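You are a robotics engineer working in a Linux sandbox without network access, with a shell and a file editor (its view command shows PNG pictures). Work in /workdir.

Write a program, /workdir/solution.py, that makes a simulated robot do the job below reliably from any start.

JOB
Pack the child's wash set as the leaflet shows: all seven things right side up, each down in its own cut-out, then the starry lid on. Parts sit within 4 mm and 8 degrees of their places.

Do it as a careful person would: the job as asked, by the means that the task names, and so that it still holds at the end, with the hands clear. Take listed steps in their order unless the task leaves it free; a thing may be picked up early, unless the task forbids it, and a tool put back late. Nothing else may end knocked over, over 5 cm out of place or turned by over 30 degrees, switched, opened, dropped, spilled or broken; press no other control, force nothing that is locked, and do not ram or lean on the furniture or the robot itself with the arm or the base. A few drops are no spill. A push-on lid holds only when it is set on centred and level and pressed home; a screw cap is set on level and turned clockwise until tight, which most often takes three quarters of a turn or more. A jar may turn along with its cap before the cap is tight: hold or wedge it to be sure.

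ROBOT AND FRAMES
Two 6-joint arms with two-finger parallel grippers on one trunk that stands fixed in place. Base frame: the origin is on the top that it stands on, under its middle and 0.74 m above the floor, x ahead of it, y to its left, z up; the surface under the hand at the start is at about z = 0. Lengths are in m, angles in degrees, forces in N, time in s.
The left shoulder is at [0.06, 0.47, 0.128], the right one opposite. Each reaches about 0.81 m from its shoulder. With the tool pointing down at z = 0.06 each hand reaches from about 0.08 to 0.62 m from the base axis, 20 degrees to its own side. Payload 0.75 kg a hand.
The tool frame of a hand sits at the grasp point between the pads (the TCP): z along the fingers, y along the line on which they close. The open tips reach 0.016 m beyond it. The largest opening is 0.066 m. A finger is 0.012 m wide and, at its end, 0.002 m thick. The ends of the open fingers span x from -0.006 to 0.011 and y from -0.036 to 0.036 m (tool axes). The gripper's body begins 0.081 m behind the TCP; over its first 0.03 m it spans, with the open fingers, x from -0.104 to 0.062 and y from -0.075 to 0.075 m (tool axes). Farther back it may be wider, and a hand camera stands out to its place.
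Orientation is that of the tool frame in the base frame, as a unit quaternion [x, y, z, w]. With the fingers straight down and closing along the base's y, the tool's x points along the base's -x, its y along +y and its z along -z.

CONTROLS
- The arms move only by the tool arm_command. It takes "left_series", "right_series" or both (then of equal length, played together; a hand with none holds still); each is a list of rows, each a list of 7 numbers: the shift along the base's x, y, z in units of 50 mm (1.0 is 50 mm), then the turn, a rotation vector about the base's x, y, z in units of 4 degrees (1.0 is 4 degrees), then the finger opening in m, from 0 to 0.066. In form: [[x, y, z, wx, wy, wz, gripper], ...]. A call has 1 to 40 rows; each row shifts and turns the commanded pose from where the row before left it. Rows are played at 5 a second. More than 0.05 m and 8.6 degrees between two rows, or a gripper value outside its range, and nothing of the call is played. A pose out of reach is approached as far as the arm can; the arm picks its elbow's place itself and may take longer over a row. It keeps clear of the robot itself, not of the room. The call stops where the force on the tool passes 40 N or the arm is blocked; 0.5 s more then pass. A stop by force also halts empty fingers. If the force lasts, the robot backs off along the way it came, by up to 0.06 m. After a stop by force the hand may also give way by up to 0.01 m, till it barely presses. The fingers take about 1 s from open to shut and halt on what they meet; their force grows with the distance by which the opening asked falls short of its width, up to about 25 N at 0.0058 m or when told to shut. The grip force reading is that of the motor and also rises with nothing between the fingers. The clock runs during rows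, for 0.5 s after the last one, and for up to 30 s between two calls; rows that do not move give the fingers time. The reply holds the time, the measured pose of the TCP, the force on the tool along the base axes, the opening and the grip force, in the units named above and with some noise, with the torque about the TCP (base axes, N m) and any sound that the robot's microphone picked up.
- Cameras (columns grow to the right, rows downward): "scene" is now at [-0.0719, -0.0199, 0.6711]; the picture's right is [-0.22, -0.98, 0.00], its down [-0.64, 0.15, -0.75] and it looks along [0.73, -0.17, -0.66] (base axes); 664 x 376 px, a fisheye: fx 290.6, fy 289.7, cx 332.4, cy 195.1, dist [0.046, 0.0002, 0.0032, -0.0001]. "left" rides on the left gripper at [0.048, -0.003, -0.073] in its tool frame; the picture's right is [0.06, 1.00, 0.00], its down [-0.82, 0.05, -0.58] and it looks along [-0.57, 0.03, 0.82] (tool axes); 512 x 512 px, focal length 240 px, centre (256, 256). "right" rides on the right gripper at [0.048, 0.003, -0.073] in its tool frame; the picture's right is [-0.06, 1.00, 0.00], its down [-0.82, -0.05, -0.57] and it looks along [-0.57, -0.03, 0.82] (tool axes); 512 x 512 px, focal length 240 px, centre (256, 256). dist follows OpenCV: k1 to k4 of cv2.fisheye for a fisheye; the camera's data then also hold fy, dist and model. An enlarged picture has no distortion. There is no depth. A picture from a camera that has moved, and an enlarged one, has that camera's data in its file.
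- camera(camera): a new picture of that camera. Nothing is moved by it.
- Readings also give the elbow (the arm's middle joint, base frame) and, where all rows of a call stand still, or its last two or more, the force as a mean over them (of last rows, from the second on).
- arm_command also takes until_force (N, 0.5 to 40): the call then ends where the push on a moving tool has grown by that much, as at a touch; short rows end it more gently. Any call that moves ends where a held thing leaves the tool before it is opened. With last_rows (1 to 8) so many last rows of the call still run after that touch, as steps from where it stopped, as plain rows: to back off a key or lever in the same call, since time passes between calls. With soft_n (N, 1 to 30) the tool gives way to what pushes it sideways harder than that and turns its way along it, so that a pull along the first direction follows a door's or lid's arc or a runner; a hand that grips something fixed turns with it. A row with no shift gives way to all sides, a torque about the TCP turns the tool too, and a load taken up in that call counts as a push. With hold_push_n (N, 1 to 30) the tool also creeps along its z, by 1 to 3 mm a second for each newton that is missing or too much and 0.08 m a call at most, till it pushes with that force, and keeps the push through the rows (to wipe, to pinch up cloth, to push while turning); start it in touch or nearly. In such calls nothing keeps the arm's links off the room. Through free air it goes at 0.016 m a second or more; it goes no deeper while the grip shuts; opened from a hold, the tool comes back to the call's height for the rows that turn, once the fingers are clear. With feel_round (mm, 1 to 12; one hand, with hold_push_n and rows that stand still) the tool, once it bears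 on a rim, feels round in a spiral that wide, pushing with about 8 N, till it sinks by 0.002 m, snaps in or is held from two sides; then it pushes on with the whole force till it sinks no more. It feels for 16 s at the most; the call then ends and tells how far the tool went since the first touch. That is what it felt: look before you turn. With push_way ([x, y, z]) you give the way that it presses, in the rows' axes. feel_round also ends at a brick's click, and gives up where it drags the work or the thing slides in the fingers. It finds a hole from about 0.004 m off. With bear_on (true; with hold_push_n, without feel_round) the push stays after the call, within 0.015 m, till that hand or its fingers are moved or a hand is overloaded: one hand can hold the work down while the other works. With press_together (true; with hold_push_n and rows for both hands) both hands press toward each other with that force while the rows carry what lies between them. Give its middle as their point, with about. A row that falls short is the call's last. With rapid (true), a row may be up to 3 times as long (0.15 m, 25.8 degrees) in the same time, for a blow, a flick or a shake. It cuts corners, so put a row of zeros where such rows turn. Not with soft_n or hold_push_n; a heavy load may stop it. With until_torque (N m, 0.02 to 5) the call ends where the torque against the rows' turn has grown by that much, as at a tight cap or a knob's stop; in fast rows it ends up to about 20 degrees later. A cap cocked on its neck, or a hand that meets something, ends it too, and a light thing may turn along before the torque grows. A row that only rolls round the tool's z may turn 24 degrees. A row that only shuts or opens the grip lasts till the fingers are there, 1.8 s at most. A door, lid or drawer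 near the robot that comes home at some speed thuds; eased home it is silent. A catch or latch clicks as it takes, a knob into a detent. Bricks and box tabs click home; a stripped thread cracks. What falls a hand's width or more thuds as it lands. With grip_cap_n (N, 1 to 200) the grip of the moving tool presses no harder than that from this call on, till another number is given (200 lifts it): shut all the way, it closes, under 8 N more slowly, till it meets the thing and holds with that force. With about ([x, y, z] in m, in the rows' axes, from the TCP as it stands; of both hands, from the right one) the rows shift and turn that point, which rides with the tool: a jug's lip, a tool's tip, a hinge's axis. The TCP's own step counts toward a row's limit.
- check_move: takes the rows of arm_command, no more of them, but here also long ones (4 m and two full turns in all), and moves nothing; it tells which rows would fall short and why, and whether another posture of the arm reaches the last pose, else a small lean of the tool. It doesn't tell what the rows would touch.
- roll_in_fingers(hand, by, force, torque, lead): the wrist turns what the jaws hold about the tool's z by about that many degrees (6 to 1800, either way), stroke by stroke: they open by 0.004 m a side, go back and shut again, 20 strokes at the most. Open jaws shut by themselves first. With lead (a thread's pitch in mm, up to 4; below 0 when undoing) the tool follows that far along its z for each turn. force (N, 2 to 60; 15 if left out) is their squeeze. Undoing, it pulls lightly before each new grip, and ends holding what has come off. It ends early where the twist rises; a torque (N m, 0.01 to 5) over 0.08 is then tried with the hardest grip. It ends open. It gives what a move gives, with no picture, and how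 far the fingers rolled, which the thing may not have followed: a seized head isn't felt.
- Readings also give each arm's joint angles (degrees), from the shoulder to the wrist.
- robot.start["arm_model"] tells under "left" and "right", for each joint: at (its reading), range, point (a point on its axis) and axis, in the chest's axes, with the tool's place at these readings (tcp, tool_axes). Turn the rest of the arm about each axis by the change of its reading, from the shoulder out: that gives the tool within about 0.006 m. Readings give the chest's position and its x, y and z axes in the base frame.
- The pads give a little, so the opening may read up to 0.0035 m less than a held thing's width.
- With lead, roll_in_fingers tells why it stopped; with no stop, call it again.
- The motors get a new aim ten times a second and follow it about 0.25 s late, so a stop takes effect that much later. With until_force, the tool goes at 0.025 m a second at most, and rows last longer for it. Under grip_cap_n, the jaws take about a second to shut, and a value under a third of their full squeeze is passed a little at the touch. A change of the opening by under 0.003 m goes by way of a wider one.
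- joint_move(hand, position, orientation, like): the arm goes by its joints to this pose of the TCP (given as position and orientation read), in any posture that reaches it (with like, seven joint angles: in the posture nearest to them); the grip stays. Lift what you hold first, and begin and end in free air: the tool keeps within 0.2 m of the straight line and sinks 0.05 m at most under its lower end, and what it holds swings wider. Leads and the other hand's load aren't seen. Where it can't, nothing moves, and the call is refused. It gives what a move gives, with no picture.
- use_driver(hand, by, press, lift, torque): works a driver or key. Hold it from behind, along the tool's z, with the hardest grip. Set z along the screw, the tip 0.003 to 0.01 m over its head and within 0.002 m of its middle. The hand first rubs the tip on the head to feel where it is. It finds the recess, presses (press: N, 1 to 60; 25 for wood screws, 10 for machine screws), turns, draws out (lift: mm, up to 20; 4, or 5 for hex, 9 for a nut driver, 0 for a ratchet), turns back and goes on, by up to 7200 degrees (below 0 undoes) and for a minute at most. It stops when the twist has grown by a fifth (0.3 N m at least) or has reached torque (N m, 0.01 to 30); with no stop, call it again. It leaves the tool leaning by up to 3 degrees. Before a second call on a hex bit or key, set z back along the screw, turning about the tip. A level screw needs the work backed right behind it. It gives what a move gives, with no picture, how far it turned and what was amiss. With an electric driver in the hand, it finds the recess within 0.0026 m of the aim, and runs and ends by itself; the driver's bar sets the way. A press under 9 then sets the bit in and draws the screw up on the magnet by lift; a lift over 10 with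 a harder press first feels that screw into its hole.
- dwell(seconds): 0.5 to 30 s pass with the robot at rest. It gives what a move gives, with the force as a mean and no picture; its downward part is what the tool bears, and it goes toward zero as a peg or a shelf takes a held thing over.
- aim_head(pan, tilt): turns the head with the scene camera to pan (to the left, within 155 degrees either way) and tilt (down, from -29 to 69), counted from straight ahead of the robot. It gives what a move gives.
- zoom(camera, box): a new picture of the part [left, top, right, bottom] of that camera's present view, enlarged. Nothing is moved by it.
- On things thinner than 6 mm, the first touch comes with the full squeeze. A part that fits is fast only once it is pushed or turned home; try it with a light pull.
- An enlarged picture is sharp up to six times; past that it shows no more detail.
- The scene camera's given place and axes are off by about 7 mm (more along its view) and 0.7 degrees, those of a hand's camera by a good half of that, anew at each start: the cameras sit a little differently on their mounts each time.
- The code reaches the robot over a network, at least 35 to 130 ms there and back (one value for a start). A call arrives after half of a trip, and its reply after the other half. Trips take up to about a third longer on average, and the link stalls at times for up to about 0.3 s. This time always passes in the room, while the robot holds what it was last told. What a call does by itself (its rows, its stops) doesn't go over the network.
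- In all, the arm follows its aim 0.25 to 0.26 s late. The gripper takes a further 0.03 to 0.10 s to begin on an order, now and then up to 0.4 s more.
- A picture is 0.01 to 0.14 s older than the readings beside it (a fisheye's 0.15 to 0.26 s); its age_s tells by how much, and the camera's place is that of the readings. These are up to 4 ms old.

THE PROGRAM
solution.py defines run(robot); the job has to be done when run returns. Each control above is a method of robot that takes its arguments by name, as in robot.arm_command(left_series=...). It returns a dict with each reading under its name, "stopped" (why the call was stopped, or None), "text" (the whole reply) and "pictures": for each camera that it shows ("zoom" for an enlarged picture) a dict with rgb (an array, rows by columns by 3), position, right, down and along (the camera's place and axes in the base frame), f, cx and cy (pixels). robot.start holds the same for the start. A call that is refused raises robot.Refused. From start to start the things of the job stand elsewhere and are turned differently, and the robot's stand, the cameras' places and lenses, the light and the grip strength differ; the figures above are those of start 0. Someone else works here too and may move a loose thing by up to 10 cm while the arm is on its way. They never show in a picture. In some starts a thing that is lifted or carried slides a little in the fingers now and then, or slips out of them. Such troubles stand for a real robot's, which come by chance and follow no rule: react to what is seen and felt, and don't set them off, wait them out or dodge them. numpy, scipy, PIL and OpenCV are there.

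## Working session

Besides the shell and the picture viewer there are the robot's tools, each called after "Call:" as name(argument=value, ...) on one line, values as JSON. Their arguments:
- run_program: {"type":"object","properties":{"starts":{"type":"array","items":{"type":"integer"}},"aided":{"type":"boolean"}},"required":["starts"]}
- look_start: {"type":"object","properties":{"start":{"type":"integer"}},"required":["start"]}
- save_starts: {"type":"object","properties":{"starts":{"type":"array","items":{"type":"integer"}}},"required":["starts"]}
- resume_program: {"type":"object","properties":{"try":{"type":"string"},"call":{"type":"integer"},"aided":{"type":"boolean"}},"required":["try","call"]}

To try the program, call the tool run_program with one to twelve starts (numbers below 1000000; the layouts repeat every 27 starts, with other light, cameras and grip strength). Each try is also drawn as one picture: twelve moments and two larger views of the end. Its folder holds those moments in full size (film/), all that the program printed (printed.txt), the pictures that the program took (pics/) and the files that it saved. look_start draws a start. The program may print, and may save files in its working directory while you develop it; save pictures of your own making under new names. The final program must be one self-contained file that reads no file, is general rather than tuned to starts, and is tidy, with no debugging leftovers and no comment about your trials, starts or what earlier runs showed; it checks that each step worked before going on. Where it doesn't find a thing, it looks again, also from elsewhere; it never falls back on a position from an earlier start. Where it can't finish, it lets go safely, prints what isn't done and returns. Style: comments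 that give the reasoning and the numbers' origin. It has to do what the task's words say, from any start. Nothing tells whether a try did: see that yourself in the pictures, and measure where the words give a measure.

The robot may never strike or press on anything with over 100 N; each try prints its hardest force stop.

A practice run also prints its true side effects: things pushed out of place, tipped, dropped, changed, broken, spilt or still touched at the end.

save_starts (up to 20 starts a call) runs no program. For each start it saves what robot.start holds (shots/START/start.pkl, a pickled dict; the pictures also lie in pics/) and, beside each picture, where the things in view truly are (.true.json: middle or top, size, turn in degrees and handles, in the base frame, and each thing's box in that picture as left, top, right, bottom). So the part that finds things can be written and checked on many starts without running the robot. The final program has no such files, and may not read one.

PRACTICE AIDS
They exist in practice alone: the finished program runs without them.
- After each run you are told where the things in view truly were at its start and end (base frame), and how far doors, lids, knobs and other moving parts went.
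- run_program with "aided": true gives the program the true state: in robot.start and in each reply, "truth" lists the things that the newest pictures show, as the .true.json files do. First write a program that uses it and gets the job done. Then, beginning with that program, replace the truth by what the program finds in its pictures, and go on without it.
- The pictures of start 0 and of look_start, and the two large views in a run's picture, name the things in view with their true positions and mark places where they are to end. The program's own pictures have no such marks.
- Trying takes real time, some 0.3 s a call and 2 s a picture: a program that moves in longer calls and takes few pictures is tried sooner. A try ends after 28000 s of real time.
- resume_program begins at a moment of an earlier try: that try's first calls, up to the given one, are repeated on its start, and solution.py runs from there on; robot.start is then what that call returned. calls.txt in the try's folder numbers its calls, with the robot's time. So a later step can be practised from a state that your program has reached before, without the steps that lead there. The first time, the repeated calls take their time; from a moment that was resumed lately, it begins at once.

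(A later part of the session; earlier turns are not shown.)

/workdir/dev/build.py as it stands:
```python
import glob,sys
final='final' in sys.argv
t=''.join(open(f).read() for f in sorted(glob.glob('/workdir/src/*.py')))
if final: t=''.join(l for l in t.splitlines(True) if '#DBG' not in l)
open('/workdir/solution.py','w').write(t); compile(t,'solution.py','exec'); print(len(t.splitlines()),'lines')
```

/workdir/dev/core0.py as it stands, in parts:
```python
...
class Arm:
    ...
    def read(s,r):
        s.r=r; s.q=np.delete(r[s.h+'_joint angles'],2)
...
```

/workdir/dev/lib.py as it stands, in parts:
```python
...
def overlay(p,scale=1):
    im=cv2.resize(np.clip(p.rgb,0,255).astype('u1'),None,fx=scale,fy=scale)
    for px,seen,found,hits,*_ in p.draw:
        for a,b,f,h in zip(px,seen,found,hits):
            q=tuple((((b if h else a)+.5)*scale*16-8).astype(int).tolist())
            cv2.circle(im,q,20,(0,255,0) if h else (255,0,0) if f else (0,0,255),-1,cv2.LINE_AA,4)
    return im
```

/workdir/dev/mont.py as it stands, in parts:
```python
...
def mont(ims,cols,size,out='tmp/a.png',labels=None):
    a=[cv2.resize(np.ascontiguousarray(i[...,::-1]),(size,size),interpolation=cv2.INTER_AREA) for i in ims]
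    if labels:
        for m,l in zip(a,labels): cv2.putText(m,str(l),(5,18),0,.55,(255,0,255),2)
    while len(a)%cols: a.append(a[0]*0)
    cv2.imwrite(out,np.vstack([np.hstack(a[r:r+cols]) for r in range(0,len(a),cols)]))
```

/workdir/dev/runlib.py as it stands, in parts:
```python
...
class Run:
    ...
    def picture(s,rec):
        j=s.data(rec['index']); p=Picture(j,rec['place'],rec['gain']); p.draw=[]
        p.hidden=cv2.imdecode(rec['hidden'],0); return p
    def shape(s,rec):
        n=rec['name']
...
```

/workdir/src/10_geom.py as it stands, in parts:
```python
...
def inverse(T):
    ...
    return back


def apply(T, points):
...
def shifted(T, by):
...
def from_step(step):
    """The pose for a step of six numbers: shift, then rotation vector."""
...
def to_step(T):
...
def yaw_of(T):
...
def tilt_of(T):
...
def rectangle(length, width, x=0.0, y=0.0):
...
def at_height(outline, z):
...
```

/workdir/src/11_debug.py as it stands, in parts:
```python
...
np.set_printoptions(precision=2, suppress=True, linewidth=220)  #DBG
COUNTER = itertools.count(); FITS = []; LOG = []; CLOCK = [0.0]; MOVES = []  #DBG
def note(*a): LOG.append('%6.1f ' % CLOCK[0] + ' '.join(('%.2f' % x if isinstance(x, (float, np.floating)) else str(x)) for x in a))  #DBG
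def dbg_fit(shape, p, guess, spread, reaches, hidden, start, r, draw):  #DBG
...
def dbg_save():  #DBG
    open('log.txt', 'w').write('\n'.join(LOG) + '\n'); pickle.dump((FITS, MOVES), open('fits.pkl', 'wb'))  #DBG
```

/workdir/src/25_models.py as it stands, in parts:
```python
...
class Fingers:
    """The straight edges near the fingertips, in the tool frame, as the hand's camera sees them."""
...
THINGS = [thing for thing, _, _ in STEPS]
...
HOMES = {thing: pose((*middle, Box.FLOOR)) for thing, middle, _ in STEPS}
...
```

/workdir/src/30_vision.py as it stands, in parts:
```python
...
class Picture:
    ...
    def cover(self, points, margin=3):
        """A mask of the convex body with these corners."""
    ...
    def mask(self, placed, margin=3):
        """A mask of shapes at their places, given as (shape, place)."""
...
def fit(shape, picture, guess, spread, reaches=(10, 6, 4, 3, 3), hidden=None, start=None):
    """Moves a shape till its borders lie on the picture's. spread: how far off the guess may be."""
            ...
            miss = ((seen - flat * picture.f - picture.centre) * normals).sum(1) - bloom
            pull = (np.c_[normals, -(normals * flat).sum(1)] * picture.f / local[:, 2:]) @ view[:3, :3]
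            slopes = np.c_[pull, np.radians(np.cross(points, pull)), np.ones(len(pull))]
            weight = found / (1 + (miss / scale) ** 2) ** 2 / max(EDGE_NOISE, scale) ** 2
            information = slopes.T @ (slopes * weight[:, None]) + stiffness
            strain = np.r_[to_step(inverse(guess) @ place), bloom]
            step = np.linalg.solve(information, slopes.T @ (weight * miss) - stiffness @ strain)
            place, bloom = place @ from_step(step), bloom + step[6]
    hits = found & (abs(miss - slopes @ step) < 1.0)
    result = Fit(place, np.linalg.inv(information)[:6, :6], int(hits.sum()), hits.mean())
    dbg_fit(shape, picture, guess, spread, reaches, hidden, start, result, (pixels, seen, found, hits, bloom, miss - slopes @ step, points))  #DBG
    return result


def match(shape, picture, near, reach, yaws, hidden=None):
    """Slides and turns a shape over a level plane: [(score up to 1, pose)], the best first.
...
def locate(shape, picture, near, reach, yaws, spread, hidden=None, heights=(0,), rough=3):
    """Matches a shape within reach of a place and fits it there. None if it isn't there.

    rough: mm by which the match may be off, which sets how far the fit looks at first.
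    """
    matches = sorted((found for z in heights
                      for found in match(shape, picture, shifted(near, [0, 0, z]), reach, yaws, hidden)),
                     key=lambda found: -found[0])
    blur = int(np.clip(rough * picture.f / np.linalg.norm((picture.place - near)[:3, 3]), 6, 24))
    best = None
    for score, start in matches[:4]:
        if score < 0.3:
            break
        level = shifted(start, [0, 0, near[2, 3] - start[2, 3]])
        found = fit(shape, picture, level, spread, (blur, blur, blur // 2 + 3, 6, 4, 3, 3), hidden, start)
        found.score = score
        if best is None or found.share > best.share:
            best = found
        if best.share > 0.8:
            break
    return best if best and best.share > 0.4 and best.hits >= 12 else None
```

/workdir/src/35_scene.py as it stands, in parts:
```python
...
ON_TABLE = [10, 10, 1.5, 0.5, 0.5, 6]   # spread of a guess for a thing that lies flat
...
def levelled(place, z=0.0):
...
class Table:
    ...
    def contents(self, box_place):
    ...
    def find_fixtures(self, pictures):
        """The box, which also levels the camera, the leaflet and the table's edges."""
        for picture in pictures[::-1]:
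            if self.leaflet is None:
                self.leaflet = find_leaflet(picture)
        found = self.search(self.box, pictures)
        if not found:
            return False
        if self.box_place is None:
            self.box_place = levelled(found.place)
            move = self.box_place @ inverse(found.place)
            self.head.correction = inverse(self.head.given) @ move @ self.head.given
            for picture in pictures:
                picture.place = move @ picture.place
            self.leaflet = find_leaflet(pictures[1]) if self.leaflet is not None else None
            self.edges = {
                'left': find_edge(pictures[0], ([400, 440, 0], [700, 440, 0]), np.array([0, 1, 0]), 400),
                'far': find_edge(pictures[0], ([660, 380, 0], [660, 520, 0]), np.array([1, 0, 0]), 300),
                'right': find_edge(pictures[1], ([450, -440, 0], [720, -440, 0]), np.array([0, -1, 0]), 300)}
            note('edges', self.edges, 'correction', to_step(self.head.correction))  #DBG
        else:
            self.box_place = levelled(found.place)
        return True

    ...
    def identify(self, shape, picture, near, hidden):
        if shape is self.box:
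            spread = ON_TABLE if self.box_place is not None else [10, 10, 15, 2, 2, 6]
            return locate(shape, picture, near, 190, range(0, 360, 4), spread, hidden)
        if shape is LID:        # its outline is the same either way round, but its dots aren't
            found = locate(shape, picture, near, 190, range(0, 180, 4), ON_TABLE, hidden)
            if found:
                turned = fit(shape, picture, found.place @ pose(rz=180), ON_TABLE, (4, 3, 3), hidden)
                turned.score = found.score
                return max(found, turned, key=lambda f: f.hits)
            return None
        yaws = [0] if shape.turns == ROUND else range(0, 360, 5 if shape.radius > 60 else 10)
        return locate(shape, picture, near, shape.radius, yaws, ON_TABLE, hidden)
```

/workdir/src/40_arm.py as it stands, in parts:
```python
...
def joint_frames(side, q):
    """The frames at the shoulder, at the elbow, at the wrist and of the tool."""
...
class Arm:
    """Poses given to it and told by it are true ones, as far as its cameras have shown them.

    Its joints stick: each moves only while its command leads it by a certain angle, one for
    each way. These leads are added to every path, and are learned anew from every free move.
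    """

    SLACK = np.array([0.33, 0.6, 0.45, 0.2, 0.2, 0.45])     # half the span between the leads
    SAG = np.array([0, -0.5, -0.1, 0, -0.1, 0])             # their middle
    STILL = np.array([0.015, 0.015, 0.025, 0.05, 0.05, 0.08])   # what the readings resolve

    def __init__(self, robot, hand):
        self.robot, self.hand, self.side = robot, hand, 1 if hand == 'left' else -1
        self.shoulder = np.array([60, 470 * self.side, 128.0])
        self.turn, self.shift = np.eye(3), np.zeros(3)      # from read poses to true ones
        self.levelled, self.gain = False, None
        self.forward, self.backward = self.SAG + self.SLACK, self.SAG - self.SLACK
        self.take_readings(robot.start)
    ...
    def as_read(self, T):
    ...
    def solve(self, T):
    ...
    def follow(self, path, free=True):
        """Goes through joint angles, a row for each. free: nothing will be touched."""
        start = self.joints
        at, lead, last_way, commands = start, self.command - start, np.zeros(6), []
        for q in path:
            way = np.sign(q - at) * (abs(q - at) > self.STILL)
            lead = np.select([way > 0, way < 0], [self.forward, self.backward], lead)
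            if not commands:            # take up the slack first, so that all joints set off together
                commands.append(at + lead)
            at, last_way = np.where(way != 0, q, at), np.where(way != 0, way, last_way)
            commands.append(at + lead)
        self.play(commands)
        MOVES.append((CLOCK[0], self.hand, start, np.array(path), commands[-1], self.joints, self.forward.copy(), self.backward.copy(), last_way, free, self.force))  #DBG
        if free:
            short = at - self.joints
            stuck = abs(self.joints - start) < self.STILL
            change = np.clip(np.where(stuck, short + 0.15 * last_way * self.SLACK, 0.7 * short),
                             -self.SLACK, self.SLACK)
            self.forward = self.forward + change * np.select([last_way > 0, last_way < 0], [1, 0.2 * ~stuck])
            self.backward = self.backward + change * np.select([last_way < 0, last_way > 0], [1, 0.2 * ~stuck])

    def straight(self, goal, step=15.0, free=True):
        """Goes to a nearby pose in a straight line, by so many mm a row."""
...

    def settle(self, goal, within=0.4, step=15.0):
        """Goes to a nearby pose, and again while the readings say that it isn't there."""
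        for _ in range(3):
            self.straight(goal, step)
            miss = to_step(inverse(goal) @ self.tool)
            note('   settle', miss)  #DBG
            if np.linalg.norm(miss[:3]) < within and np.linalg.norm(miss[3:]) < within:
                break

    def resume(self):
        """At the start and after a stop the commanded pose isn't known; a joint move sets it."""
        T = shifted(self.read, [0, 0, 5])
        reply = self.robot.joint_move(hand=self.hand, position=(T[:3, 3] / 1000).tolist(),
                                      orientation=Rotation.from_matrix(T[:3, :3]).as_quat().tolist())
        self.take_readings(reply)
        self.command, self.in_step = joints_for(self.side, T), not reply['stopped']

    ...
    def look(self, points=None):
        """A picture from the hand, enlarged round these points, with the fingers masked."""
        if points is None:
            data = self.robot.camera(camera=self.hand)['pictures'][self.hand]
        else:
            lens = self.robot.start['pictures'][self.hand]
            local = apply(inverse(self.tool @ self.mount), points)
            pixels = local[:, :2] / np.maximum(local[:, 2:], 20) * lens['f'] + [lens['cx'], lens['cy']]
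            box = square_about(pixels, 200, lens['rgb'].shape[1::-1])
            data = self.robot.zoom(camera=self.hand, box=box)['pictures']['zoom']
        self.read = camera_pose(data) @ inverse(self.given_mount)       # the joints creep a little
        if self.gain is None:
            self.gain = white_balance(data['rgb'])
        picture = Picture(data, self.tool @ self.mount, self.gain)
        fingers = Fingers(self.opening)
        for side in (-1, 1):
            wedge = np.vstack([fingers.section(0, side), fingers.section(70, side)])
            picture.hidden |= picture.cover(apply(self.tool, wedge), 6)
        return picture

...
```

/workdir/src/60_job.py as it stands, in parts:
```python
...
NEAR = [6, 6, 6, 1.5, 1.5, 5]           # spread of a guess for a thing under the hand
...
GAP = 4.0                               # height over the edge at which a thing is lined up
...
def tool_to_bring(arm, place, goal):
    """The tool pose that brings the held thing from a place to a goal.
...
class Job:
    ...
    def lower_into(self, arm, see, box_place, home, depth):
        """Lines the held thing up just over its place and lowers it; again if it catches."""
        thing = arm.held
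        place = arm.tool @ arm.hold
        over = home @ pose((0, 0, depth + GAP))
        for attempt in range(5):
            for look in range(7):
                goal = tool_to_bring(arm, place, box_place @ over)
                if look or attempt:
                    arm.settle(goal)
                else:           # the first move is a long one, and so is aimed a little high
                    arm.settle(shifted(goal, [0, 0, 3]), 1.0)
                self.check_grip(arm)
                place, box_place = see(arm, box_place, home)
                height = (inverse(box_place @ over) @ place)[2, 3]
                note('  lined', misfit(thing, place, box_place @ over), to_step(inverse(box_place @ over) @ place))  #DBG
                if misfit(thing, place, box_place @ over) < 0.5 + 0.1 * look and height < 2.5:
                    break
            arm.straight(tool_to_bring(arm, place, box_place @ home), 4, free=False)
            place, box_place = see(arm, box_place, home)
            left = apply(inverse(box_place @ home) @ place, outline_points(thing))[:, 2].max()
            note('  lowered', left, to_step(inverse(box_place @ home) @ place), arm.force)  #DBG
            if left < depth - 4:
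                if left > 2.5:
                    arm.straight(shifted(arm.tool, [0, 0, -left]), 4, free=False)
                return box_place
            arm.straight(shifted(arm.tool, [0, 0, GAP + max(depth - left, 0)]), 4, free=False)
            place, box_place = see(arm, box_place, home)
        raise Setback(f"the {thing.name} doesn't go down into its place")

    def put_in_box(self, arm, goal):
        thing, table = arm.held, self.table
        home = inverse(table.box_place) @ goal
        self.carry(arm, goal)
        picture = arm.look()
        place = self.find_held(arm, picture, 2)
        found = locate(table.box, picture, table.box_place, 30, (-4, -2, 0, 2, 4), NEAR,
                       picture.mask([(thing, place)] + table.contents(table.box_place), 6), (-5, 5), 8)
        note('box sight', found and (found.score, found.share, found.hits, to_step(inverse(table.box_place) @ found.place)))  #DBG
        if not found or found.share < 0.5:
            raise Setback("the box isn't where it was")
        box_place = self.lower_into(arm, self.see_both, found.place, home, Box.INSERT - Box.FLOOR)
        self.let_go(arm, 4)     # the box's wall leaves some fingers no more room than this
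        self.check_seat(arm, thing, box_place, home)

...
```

View /workdir/tmp/a.png

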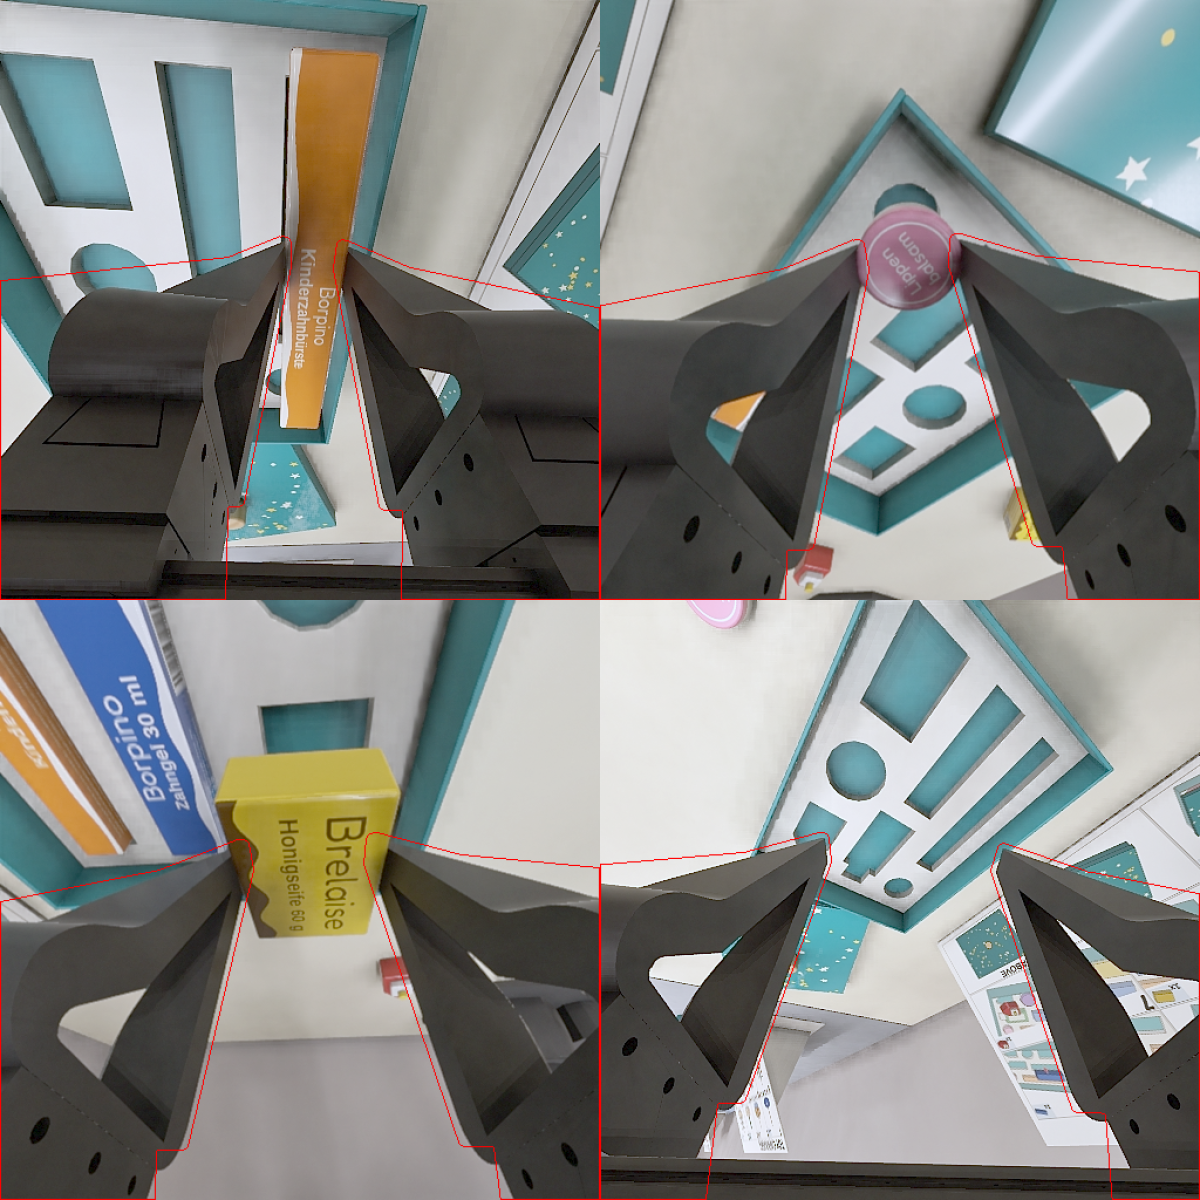

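```bash
cd /workdir; git init -q . 2>/dev/null; printf 'runs\nshots\ntmp\nstart0\npics\n' > .gitignore; git add -A >/dev/null; git commit -qm v1; python3 - <<'EOF'
import re
def sub(f,a,b):
    t=open(f).read(); assert t.count(a)==1,(f,a,t.count(a)); open(f,'w').write(t.replace(a,b))
# debug: record locate calls
sub('src/11_debug.py',"MOVES = []  #DBG","MOVES = []; LOCATES = []  #DBG")
sub('src/11_debug.py',"pickle.dump((FITS, MOVES)","pickle.dump((FITS, MOVES, LOCATES)")
sub('src/11_debug.py',"def note(*a): LOG.append('%6.1f ' % CLOCK[0] + ' '.join(('%.2f' % x if isinstance(x, (float, np.floating)) else str(x)) for x in a))  #DBG",
"def fmt(x): return '%.2f' % x if isinstance(x, (float, np.floating)) else ' '.join(map(fmt, x)) if isinstance(x, tuple) else '[' + ' '.join('%.1f' % v for v in x) + ']' if isinstance(x, np.ndarray) else str(x)  #DBG\ndef note(*a): LOG.append('%6.1f ' % CLOCK[0] + fmt(a))  #DBG")
sub('src/30_vision.py',"""    best = None
    for score, start in matches[:4]:
        if score < 0.3:
            break
""","""    LOCATES.append(dict(name=shape.name, index=picture.index, place=picture.place.copy(), gain=picture.gain, t=CLOCK[0], near=near, reach=reach, yaws=list(yaws), spread=spread, heights=heights, rough=rough, cuts=[t.name for t in getattr(shape, 'cut_outs', ())], hidden=cv2.imencode('.png', picture.hidden if hidden is None else picture.hidden | hidden)[1]))  #DBG
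    # A match hardly tells a thing's two ends apart, so the best one the other way round is next.
    matches[1:1] = [found for found in matches if abs(yaw_of(inverse(matches[0][1]) @ found[1])) > 150][:1]
    best = None
    for score, start in matches[:4]:
        if score < 0.3:
            continue
""")
sub('src/30_vision.py',"    hits = found & (abs(miss - slopes @ step) < 1.0)\n","    hits = found & (abs(miss - slopes @ step) < np.maximum(1.0, 0.3 * picture.f / local[:, 2]))\n")
sub('src/35_scene.py',"""            spread = ON_TABLE if self.box_place is not None else [10, 10, 15, 2, 2, 6]
            return locate(shape, picture, near, 190, range(0, 360, 4), spread, hidden)
""","""            if self.box_place is None:
                return locate(shape, picture, near, 190, range(0, 360, 4), [10, 10, 15, 2, 2, 6], hidden)
            # Once it is full, it looks the same either way round.
            return locate(shape, picture, near, 190, yaw_of(self.box_place) + np.arange(-40, 41, 4), ON_TABLE, hidden)
""")
sub('src/40_arm.py',"""            picture.hidden |= picture.cover(apply(self.tool, wedge), 6)
""","""            carriage = np.vstack([at_height(rectangle(42, 70, -9, side * (self.opening / 2 + 45)), z) for z in (-22, -75)])
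            picture.hidden |= picture.cover(apply(self.tool, wedge), 5) | picture.cover(apply(self.tool, carriage))
""")
sub('src/40_arm.py',"""        at, lead, last_way, commands = start, self.command - start, np.zeros(6), []
""","""        at, lead, last_way, commands = start, (self.forward + self.backward) / 2, np.zeros(6), []
""")
sub('src/40_arm.py',"short + 0.15 * last_way * self.SLACK, 0.7 * short)","short + 0.15 * last_way * self.SLACK, self.TRUST * short)")
sub('src/40_arm.py',"    STILL = np.array(","    TRUST = np.array([0.7, 0.7, 0.7, 0.3, 0.3, 0.4])        # share of one move's miss that is learned\n    STILL = np.array(")
t=open('src/40_arm.py').read()
a=t.index("    def settle(self"); b=t.index("    def resume(self")
t=t[:a]+'''    def offset(self, T):
        """From the read pose to another: the shift of the load or the tips, and the turn."""
        point = self.hold[:3, 3] if self.held else Fingers.TIP
        return np.r_[apply(T, point) - apply(self.read, point), yaw_of(T @ inverse(self.read))]

    def nudge(self, goal, free=True):
        """A move of a few mm that leaves the tilt to itself.

        The two joints that tilt the hand move only in jerks of half a degree, 2 mm at the tips.
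        """
        start, used = self.joints, np.eye(6)[[0, 1, 2, 5]]
        slopes = np.array([self.offset(joint_frames(self.side, start + 0.1 * joint)[3]) / 0.1 for joint in used])
        wanted = self.offset(self.as_read(goal))
        move = np.linalg.solve(slopes.T, wanted) @ used
        count = int(np.linalg.norm(wanted[:3]) / 4) + 1
        self.follow([start + move * (n + 1) / count for n in range(count)], free)

    def settle(self, goal, within=0.35):
        """Goes to a nearby pose, and nudges while the readings say that it isn't there."""
        if np.linalg.norm((goal - self.tool)[:3, 3]) > 9 or tilt_of(goal @ inverse(self.tool)) > 0.9:
            self.straight(goal)
        for _ in range(5):
            miss = self.offset(self.as_read(goal))
            note('   settle', miss)  #DBG
            if np.linalg.norm(miss * [1, 1, 0.35, 1]) < within:
                break
            self.nudge(goal)

'''+t[b:]
open('src/40_arm.py','w').write(t)
sub('src/60_job.py',"            arm.straight(tool_to_bring(arm, place, box_place @ home), 4, free=False)\n","            arm.nudge(tool_to_bring(arm, place, box_place @ home), free=False)\n")
sub('src/60_job.py',"                    arm.straight(shifted(arm.tool, [0, 0, -left]), 4, free=False)\n","                    arm.nudge(shifted(arm.tool, [0, 0, -left]), free=False)\n")
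sub('src/60_job.py',"            arm.straight(shifted(arm.tool, [0, 0, GAP + max(depth - left, 0)]), 4, free=False)\n","            arm.nudge(shifted(arm.tool, [0, 0, GAP + max(depth - left, 0)]), free=False)\n")
EOF
python3 dev/build.py; cat > tmp/t13.py <<'EOF'
exec(open('/workdir/dev/runlib.py').read())
r=Run('009_start25')
rec=[q for q in r.fits if abs(q['t']-244.9)<.06]
print([(q['name'],q['share'],q['hits']) for q in rec])
prev=[q for q in r.fits if q['name']=='box' and q['t']<244][-1]
p=r.picture(rec[0]); box=r.shape(prev); near=levelled(prev['result'])
F=Fingers(43)
st=pickle.load(open('shots/25/start.pkl','rb'))
class R: start=st
arm=Arm(R,'right'); mount=inverse(from_step(np.array([1.69,2.7,-2.02,-.15,-.06,.16])))@arm.given_mount; tool=p.place@inverse(mount)
for side in (-1,1):
    carriage = np.vstack([at_height(rectangle(42, 70, -9, side * (43 / 2 + 45)), z) for z in (-22, -75)])
    p.hidden|=p.cover(apply(tool,carriage))
hid=p.mask([(r.shape(rec[0]),rec[0]['result'])]+[(t,near@HOMES[t]) for t in THINGS[:4]],6)
for z in (-5,5):
    print([(round(float(s),2),to_step(inverse(near)@T)) for s,T in match(box,p,shifted(near,[0,0,z]),30,(-4,-2,0,2,4),hid)[:2]])
f=fit(box,p,near,NEAR,(24,24,15,8,4,3,3),hid); print(f.share,f.hits,to_step(inverse(near)@f.place))
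p.rgb[(hid|p.hidden)>0]*=.5
mont([overlay(p,2)],1,800)
EOF
python3 tmp/t13.py
```

```text
1651 lines
[('soap carton', np.float64(1.0), 84)]
[(0.25, array([-2.75, -6.21, -5.  ,  0.  ,  0.  , -2.  ])), (0.25, array([-2.89, -3.17, -5.  ,  0.  ,  0.  ,  0.  ]))]
[(0.18, array([ 0.14, -3.03,  5.  ,  0.  ,  0.  , -2.  ])), (0.18, array([0., 0., 5., 0., 0., 0.]))]
0.974025974025974 75 [-1.25 -3.44 -1.52  0.36  0.19 -0.08]bash: git: command not found
bash: git: command not found
```

View /workdir/tmp/a.png

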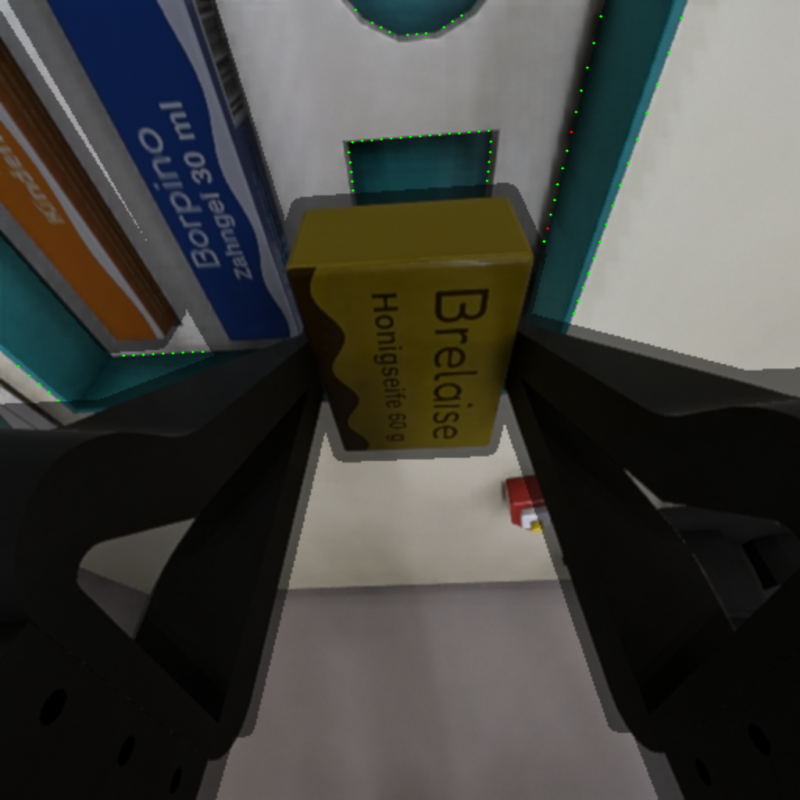

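```bash
cd /workdir; rm -f .gitignore; python3 - <<'EOF'
def sub(f,a,b):
    t=open(f).read(); assert t.count(a)==1,(f,a,t.count(a)); open(f,'w').write(t.replace(a,b))
sub('src/60_job.py',"""        found = locate(table.box, picture, table.box_place, 30, (-4, -2, 0, 2, 4), NEAR,
                       picture.mask([(thing, place)] + table.contents(table.box_place), 6), (-5, 5), 8)
""","""        hidden = picture.mask([(thing, place)] + table.contents(table.box_place), 6)
        found = fit(table.box, picture, table.box_place, NEAR, (24, 24, 15, 8, 4, 3, 3), hidden)
        if found.share < 0.75:
            other = locate(table.box, picture, table.box_place, 30, (-4, -2, 0, 2, 4), NEAR, hidden, (-5, 5), 8)
            found = max(found, other or found, key=lambda f: f.share)
""")
EOF
python3 dev/build.py; mkdir -p hist; cp -r src hist/src2
```

```text
1654 lines
```

Call:
run_program(starts=[0,1,2,3,4,5,6,7,8,9,10,11])

```text
start 0: the program ran to its end; ended at 552 s after 488 calls; force stops 0; side effects: none; picture: runs/011_start0/film.png
truly, at the start (base frame, m): wash set box middle [0.418, -0.062, 0.024], turned -87.0 degrees; toothbrush carton middle [0.31, 0.415, 0.011], turned 171.0 degrees; balm tin middle [0.121, 0.254, 0.011], turned -151.0 degrees; tooth gel carton middle [0.477, 0.36, 0.013], turned -88.0 degrees; travel shampoo middle [0.421, 0.152, 0.013], turned -6.0 degrees; honey soap carton middle [0.274, 0.238, 0.012], turned 13.0 degrees; cream tin middle [0.325, 0.319, 0.012], turned -117.0 degrees; bath boat middle [0.197, -0.02, 0.02], turned -106.0 degrees; starry lid middle [0.323, -0.375, 0.024], turned -155.0 degrees; wash set leaflet middle [0.646, -0.046, 0.133], turned -89.0 degrees
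truly, at the end (base frame, m): wash set box middle [0.427, -0.059, 0.024], turned -86.0 degrees; toothbrush carton middle [0.491, -0.02, 0.015], turned 95.0 degrees; balm tin middle [0.497, -0.148, 0.015], turned -29.0 degrees; tooth gel carton middle [0.437, 0.0, 0.017], turned -86.0 degrees; travel shampoo middle [0.439, -0.121, 0.017], turned -85.0 degrees; honey soap carton middle [0.368, 0.02, 0.016], turned -86.0 degrees; cream tin middle [0.376, -0.061, 0.016], turned -112.0 degrees; starry lid middle [0.428, -0.059, 0.054], turned -86.0 degrees
The set is packed and the lid is on.
time 552.1

start 1: the program ran to its end; ended at 356 s after 320 calls; force stops 0; side effects: none; picture: runs/011_start1/film.png
truly, at the start (base frame, m): wash set box middle [0.297, -0.016, 0.024], turned 7.0 degrees; toothbrush carton middle [0.575, 0.303, 0.011], turned -92.0 degrees; balm tin middle [0.176, 0.385, 0.011], turned 147.0 degrees; tooth gel carton middle [0.526, 0.452, 0.013], turned -131.0 degrees; travel shampoo middle [0.392, 0.193, 0.013], turned -98.0 degrees; honey soap carton middle [0.315, 0.195, 0.012], turned 99.0 degrees; cream tin middle [0.505, 0.142, 0.012], turned 179.0 degrees; bath boat middle [0.365, 0.282, 0.02], turned -3.0 degrees; starry lid middle [0.309, -0.361, 0.024], turned -101.0 degrees; wash set leaflet middle [0.656, -0.045, 0.133], turned -91.0 degrees
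truly, at the end (base frame, m): wash set box middle [0.299, -0.021, 0.024], turned 8.0 degrees; toothbrush carton middle [0.258, 0.042, 0.015], turned 7.0 degrees; balm tin middle [0.384, 0.056, 0.015], turned 38.0 degrees; tooth gel carton middle [0.237, -0.015, 0.017], turned -173.0 degrees; travel shampoo middle [0.361, -0.006, 0.017], turned 8.0 degrees; honey soap carton middle [0.226, -0.084, 0.016], turned 7.0 degrees; cream tin middle [0.48, 0.055, 0.024], turned -100.0 degrees; bath boat middle [0.365, 0.282, 0.02], turned -3.0 degrees; starry lid middle [0.309, -0.361, 0.024], turned -101.0 degrees
Setback: the left arm was stopped: stopped in row 11 (left hand): the held thing left the tool; the commanded pose is now the measured one.
Setback: I can't see the cream tin.
Setback: I can't see the cream tin.
Setback: I can't see the cream tin.
Setback: I can't see the cream tin.
Setback: I can't see the cream tin.
Not done: cream tin, bath boat, lid.
time 305.8

start 2: the program ran to its end; ended at 426 s after 349 calls; force stops 0; side effects: none; picture: runs/011_start2/film.png
truly, at the start (base frame, m): wash set box middle [0.366, 0.057, 0.024], turned 90.0 degrees; toothbrush carton middle [0.555, 0.46, 0.011], turned 129.0 degrees; balm tin middle [0.24, 0.262, 0.011], turned 17.0 degrees; tooth gel carton middle [0.377, 0.551, 0.013], turned 116.0 degrees; travel shampoo middle [0.475, 0.274, 0.013], turned 67.0 degrees; honey soap carton middle [0.333, 0.44, 0.012], turned -89.0 degrees; cream tin middle [0.28, 0.343, 0.012], turned 162.0 degrees; bath boat middle [0.197, 0.124, 0.02], turned 73.0 degrees; starry lid middle [0.222, -0.232, 0.024], turned -16.0 degrees; wash set leaflet middle [0.645, 0.057, 0.133], turned -86.0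 degrees
truly, at the end (base frame, m): wash set box middle [0.368, 0.058, 0.024], turned 89.0 degrees; toothbrush carton middle [0.299, 0.027, 0.015], turned 89.0 degrees; balm tin middle [0.305, 0.152, 0.015], turned 14.0 degrees; tooth gel carton middle [0.353, -0.002, 0.017], turned 89.0 degrees; travel shampoo middle [0.362, 0.123, 0.017], turned 89.0 degrees; honey soap carton middle [0.417, -0.023, 0.016], turned -91.0 degrees; cream tin middle [0.419, 0.056, 0.016], turned -169.0 degrees; bath boat middle [0.422, 0.135, 0.024], turned 89.0 degrees; starry lid middle [0.369, 0.059, 0.054], turned 89.0 degrees; centre column middle [0.23, -0.745, 0.052], turned -90.0 degrees
The set is packed and the lid is on.
time 425.6

start 3: the program ran to its end; ended at 433 s after 359 calls; force stops 0; side effects: none; picture: runs/011_start3/film.png
truly, at the start (base frame, m): wash set box middle [0.211, 0.038, 0.024], turned 13.0 degrees; toothbrush carton middle [0.427, 0.299, 0.011], turned -67.0 degrees; balm tin middle [0.447, 0.095, 0.011], turned 115.0 degrees; tooth gel carton middle [0.336, 0.42, 0.013], turned -84.0 degrees; travel shampoo middle [0.331, 0.236, 0.013], turned -94.0 degrees; honey soap carton middle [0.542, 0.364, 0.012], turned 148.0 degrees; cream tin middle [0.067, 0.302, 0.012], turned -123.0 degrees; bath boat middle [0.146, 0.234, 0.02], turned -68.0 degrees; starry lid middle [0.423, -0.307, 0.024], turned 78.0 degrees; wash set leaflet middle [0.595, 0.082, 0.133], turned -89.0 degrees
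truly, at the end (base frame, m): wash set box middle [0.216, 0.025, 0.024], turned 12.0 degrees; toothbrush carton middle [0.168, 0.085, 0.015], turned 12.0 degrees; balm tin middle [0.296, 0.106, 0.015], turned 113.0 degrees; tooth gel carton middle [0.154, 0.025, 0.017], turned 12.0 degrees; travel shampoo middle [0.276, 0.045, 0.017], turned 12.0 degrees; cream tin middle [0.225, -0.026, 0.016], turned -111.0 degrees; bath boat middle [0.301, -0.012, 0.024], turned 12.0 degrees; starry lid middle [0.217, 0.027, 0.054], turned 12.0 degrees
The set is packed and the lid is on.
time 433.1

start 4: the program ran to its end; ended at 444 s after 358 calls; force stops 0; side effects: none; picture: runs/011_start4/film.png
truly, at the start (base frame, m): wash set box middle [0.38, 0.017, 0.024], turned -9.0 degrees; toothbrush carton middle [0.504, 0.343, 0.011], turned 90.0 degrees; balm tin middle [0.171, 0.043, 0.011], turned 56.0 degrees; tooth gel carton middle [0.407, 0.335, 0.013], turned -159.0 degrees; travel shampoo middle [0.419, 0.212, 0.013], turned 134.0 degrees; honey soap carton middle [0.246, 0.347, 0.012], turned -167.0 degrees; cream tin middle [0.291, 0.192, 0.012], turned 12.0 degrees; bath boat middle [0.357, 0.443, 0.02], turned -51.0 degrees; starry lid middle [0.307, -0.333, 0.024], turned 33.0 degrees; wash set leaflet middle [0.649, 0.052, 0.133], turned -90.0 degrees
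truly, at the end (base frame, m): wash set box middle [0.382, 0.016, 0.024], turned -8.0 degrees; toothbrush carton middle [0.359, 0.088, 0.015], turned 171.0 degrees; tooth gel carton middle [0.326, 0.039, 0.017], turned 171.0 degrees; travel shampoo middle [0.446, 0.012, 0.017], turned -8.0 degrees; honey soap carton middle [0.294, -0.024, 0.016], turned 171.0 degrees; cream tin middle [0.371, -0.034, 0.016], turned -12.0 degrees; starry lid middle [0.384, 0.017, 0.054], turned -8.0 degrees
Setback: I lost sight of the toothbrush carton.
The set is packed and the lid is on.
time 443.6

start 5: the program ran to its end; ended at 357 s after 281 calls; force stops 0; side effects: none; picture: runs/011_start5/film.png
truly, at the start (base frame, m): wash set box middle [0.371, 0.053, 0.024], turned 180.0 degrees; toothbrush carton middle [0.55, 0.368, 0.011], turned -142.0 degrees; balm tin middle [0.142, 0.086, 0.011], turned 5.0 degrees; tooth gel carton middle [0.359, 0.417, 0.013], turned -56.0 degrees; travel shampoo middle [0.363, 0.277, 0.013], turned -104.0 degrees; honey soap carton middle [0.343, 0.527, 0.012], turned 143.0 degrees; cream tin middle [0.245, 0.228, 0.012], turned -98.0 degrees; bath boat middle [0.253, 0.438, 0.02], turned 71.0 degrees; starry lid middle [0.251, -0.233, 0.024], turned 143.0 degrees; wash set leaflet middle [0.655, 0.055, 0.133], turned -91.0 degrees
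truly, at the end (base frame, m): wash set box middle [0.372, 0.048, 0.024], turned -180.0 degrees; toothbrush carton middle [0.405, -0.02, 0.015], turned -180.0 degrees; balm tin middle [0.276, -0.016, 0.015], turned 125.0 degrees; tooth gel carton middle [0.433, 0.033, 0.017], turned 0.0 degrees; travel shampoo middle [0.306, 0.043, 0.017], turned -180.0 degrees; honey soap carton middle [0.454, 0.102, 0.016], turned -179.0 degrees; cream tin middle [0.374, 0.102, 0.016], turned -125.0 degrees; bath boat middle [0.295, 0.103, 0.024], turned -180.0 degrees; starry lid middle [0.371, 0.049, 0.054], turned -180.0 degrees; centre column middle [0.23, -0.745, 0.052], turned -90.0 degrees
The set is packed and the lid is on.
time 356.9

start 6: the program ran to its end; ended at 415 s after 330 calls; force stops 0; side effects: none; picture: runs/011_start6/film.png
truly, at the start (base frame, m): wash set box middle [0.333, 0.002, 0.024], turned -89.0 degrees; toothbrush carton middle [0.496, 0.316, 0.011], turned -33.0 degrees; balm tin middle [0.5, 0.104, 0.011], turned -79.0 degrees; tooth gel carton middle [0.32, 0.301, 0.013], turned -102.0 degrees; travel shampoo middle [0.353, 0.186, 0.013], turned -170.0 degrees; honey soap carton middle [0.132, 0.122, 0.012], turned -147.0 degrees; cream tin middle [0.19, 0.217, 0.012], turned -112.0 degrees; bath boat middle [0.501, -0.114, 0.02], turned 23.0 degrees; starry lid middle [0.324, -0.391, 0.024], turned -47.0 degrees; wash set leaflet middle [0.661, -0.049, 0.133], turned -89.0 degrees
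truly, at the end (base frame, m): wash set box middle [0.336, -0.004, 0.024], turned -90.0 degrees; toothbrush carton middle [0.403, 0.028, 0.015], turned -90.0 degrees; balm tin middle [0.399, -0.098, 0.015], turned -111.0 degrees; tooth gel carton middle [0.351, 0.055, 0.017], turned -90.0 degrees; travel shampoo middle [0.342, -0.066, 0.017], turned -90.0 degrees; honey soap carton middle [0.283, 0.077, 0.016], turned -90.0 degrees; cream tin middle [0.283, -0.001, 0.016], turned -83.0 degrees; bath boat middle [0.281, -0.079, 0.024], turned -90.0 degrees; starry lid middle [0.337, -0.002, 0.054], turned -90.0 degrees
The set is packed and the lid is on.
time 415.1

start 7: the program ran to its end; ended at 888 s after 897 calls; force stops 0; side effects: none; picture: runs/011_start7/film.png
truly, at the start (base frame, m): wash set box middle [0.373, 0.015, 0.024], turned 180.0 degrees; toothbrush carton middle [0.514, 0.237, 0.011], turned 89.0 degrees; balm tin middle [0.269, 0.331, 0.011], turned 69.0 degrees; tooth gel carton middle [0.562, 0.442, 0.013], turned -14.0 degrees; travel shampoo middle [0.26, 0.224, 0.013], turned -40.0 degrees; honey soap carton middle [0.391, 0.399, 0.012], turned 13.0 degrees; cream tin middle [0.153, 0.132, 0.012], turned 85.0 degrees; bath boat middle [0.286, 0.428, 0.02], turned -79.0 degrees; starry lid middle [0.3, -0.235, 0.024], turned -179.0 degrees; wash set leaflet middle [0.65, 0.054, 0.133], turned -89.0 degrees
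truly, at the end (base frame, m): wash set box middle [0.374, 0.014, 0.024], turned 180.0 degrees; toothbrush carton middle [0.406, -0.052, 0.015], turned 0.0 degrees; balm tin middle [0.28, -0.049, 0.015], turned 160.0 degrees; tooth gel carton middle [0.433, 0.0, 0.017], turned 0.0 degrees; travel shampoo middle [0.254, 0.222, 0.013], turned -36.0 degrees; honey soap carton middle [0.391, 0.399, 0.012], turned 13.0 degrees; cream tin middle [0.153, 0.132, 0.012], turned 85.0 degrees; bath boat middle [0.286, 0.428, 0.02], turned -79.0 degrees; starry lid middle [0.3, -0.235, 0.024], turned -179.0 degrees; centre column middle [0.23, -0.745, 0.052], turned -90.0 degrees
Setback: the shampoo doesn't go down into its place.
Setback: the shampoo doesn't go down into its place.
Setback: the shampoo doesn't go down into its place.
Setback: the shampoo doesn't go down into its place.
Setback: the shampoo doesn't go down into its place.
Setback: the shampoo doesn't go down into its place.
Not done: shampoo, soap carton, cream tin, bath boat, lid.
time 887.6

start 8: the program ran to its end; ended at 543 s after 491 calls; force stops 0; side effects: none; picture: runs/011_start8/film.png
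truly, at the start (base frame, m): wash set box middle [0.238, 0.049, 0.024], turned 75.0 degrees; toothbrush carton middle [0.455, 0.22, 0.011], turned 116.0 degrees; balm tin middle [0.122, 0.298, 0.011], turned -37.0 degrees; tooth gel carton middle [0.291, 0.538, 0.013], turned -159.0 degrees; travel shampoo middle [0.28, 0.268, 0.013], turned -151.0 degrees; honey soap carton middle [0.461, 0.443, 0.012], turned -161.0 degrees; cream tin middle [0.229, 0.41, 0.012], turned -10.0 degrees; bath boat middle [0.606, 0.336, 0.02], turned -129.0 degrees; starry lid middle [0.33, -0.315, 0.024], turned -33.0 degrees; wash set leaflet middle [0.639, -0.022, 0.133], turned -92.0 degrees
truly, at the end (base frame, m): wash set box middle [0.241, 0.044, 0.024], turned 76.0 degrees; toothbrush carton middle [0.169, 0.026, 0.015], turned 76.0 degrees; balm tin middle [0.203, 0.15, 0.015], turned -23.0 degrees; tooth gel carton middle [0.214, -0.013, 0.017], turned 76.0 degrees; travel shampoo middle [0.252, 0.107, 0.017], turned 76.0 degrees; honey soap carton middle [0.273, -0.05, 0.016], turned 76.0 degrees; bath boat middle [0.314, 0.106, 0.024], turned 77.0 degrees; starry lid middle [0.242, 0.045, 0.054], turned 76.0 degrees; centre column middle [0.23, -0.745, 0.052], turned -90.0 degrees
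Setback: the lid isn't down on the box.
Setback: I can't see the lid.
Setback: I can't see the lid.
Setback: I can't see the lid.
Setback: I can't see the lid.
Setback: I can't see the lid.
Not done: lid.
time 490.1

start 9: the program ran to its end; ended at 439 s after 403 calls; force stops 0; side effects: none; picture: runs/011_start9/film.png
truly, at the start (base frame, m): wash set box middle [0.304, 0.032, 0.024], turned -4.0 degrees; toothbrush carton middle [0.49, 0.444, 0.011], turned 5.0 degrees; balm tin middle [0.204, 0.316, 0.011], turned -107.0 degrees; tooth gel carton middle [0.304, 0.476, 0.013], turned -15.0 degrees; travel shampoo middle [0.514, 0.078, 0.013], turned 101.0 degrees; honey soap carton middle [0.276, 0.268, 0.012], turned -170.0 degrees; cream tin middle [0.333, 0.344, 0.012], turned 175.0 degrees; bath boat middle [0.457, 0.221, 0.02], turned -128.0 degrees; starry lid middle [0.322, -0.32, 0.024], turned 140.0 degrees; wash set leaflet middle [0.656, -0.03, 0.133], turned -90.0 degrees
truly, at the end (base frame, m): wash set box middle [0.313, 0.052, 0.024], turned 2.0 degrees; toothbrush carton middle [0.276, 0.117, 0.015], turned 2.0 degrees; balm tin middle [0.404, 0.119, 0.015], turned 168.0 degrees; tooth gel carton middle [0.251, 0.064, 0.017], turned 2.0 degrees; travel shampoo middle [0.378, 0.058, 0.022], turned 2.0 degrees; honey soap carton middle [0.276, 0.268, 0.012], turned -170.0 degrees; cream tin middle [0.333, 0.344, 0.012], turned 175.0 degrees; bath boat middle [0.457, 0.221, 0.02], turned -128.0 degrees; starry lid middle [0.322, -0.32, 0.024], turned 140.0 degrees; centre column middle [0.23, -0.745, 0.052], turned -90.0 degrees
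Setback: the left arm is at the end of its reach.
While getting clear: the left arm is at the end of its reach.
Setback: the shampoo isn't where it was.
Setback: the shampoo isn't where it was.
Setback: the shampoo isn't where it was.
Setback: the shampoo isn't where it was.
Setback: the shampoo isn't where it was.
Not done: shampoo, soap carton, cream tin, bath boat, lid.
time 439.3

start 10: the program ran to its end; ended at 641 s after 565 calls; force stops 0; side effects: none; picture: runs/011_start10/film.png
truly, at the start (base frame, m): wash set box middle [0.38, -0.075, 0.024], turned 13.0 degrees; toothbrush carton middle [0.506, 0.204, 0.011], turned 85.0 degrees; balm tin middle [0.113, -0.018, 0.011], turned -171.0 degrees; tooth gel carton middle [0.266, 0.369, 0.013], turned 178.0 degrees; travel shampoo middle [0.401, 0.126, 0.013], turned -49.0 degrees; honey soap carton middle [0.279, 0.158, 0.012], turned 151.0 degrees; cream tin middle [0.295, 0.252, 0.012], turned -161.0 degrees; bath boat middle [0.583, 0.263, 0.02], turned 164.0 degrees; starry lid middle [0.351, -0.394, 0.024], turned -38.0 degrees; wash set leaflet middle [0.649, -0.03, 0.133], turned -90.0 degrees
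truly, at the end (base frame, m): wash set box middle [0.38, -0.067, 0.024], turned 13.0 degrees; tooth gel carton middle [0.318, -0.068, 0.017], turned 14.0 degrees; travel shampoo middle [0.441, -0.046, 0.017], turned 13.0 degrees; honey soap carton middle [0.313, -0.136, 0.016], turned -167.0 degrees; cream tin middle [0.389, -0.119, 0.016], turned 169.0 degrees; starry lid middle [0.381, -0.065, 0.054], turned 13.0 degrees
Setback: the lid isn't down on the box.
Setback: I can't see the lid.
Setback: I can't see the lid.
Setback: I can't see the lid.
Setback: I can't see the lid.
Setback: I can't see the lid.
Not done: lid.
time 599.7

start 11: the program ran to its end; ended at 94 s after 42 calls; force stops 0; side effects: none; picture: runs/011_start11/film.png
truly, at the start (base frame, m): wash set box middle [0.275, -0.018, 0.024], turned -91.0 degrees; toothbrush carton middle [0.625, 0.213, 0.011], turned 4.0 degrees; balm tin middle [0.199, 0.352, 0.011], turned 115.0 degrees; tooth gel carton middle [0.339, 0.335, 0.013], turned -100.0 degrees; travel shampoo middle [0.334, 0.433, 0.013], turned 176.0 degrees; honey soap carton middle [0.492, 0.409, 0.012], turned 119.0 degrees; cream tin middle [0.204, 0.244, 0.012], turned 17.0 degrees; bath boat middle [0.379, 0.192, 0.02], turned -46.0 degrees; starry lid middle [0.313, -0.343, 0.024], turned -78.0 degrees; wash set leaflet middle [0.61, -0.123, 0.133], turned -92.0 degrees; centre column middle [0.23, -0.845, 0.052], turned -90.0 degrees
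truly, at the end (base frame, m): wash set box middle [0.275, -0.018, 0.024], turned -91.0 degrees; toothbrush carton middle [0.625, 0.213, 0.011], turned 4.0 degrees; balm tin middle [0.199, 0.352, 0.011], turned 115.0 degrees; tooth gel carton middle [0.339, 0.335, 0.013], turned -100.0 degrees; travel shampoo middle [0.334, 0.433, 0.013], turned 176.0 degrees; honey soap carton middle [0.492, 0.409, 0.012], turned 119.0 degrees; cream tin middle [0.204, 0.244, 0.012], turned 17.0 degrees; bath boat middle [0.379, 0.192, 0.02], turned -46.0 degrees; starry lid middle [0.313, -0.343, 0.024], turned -78.0 degrees
Setback: the toothbrush carton isn't where it was.
Setback: the toothbrush carton isn't where it was.
Setback: the toothbrush carton isn't where it was.
Setback: the toothbrush carton isn't where it was.
Setback: the toothbrush carton isn't where it was.
Setback: the toothbrush carton isn't where it was.
Not done: toothbrush carton, balm tin, tooth gel carton, shampoo, soap carton, cream tin, bath boat, lid.
time 93.7
```

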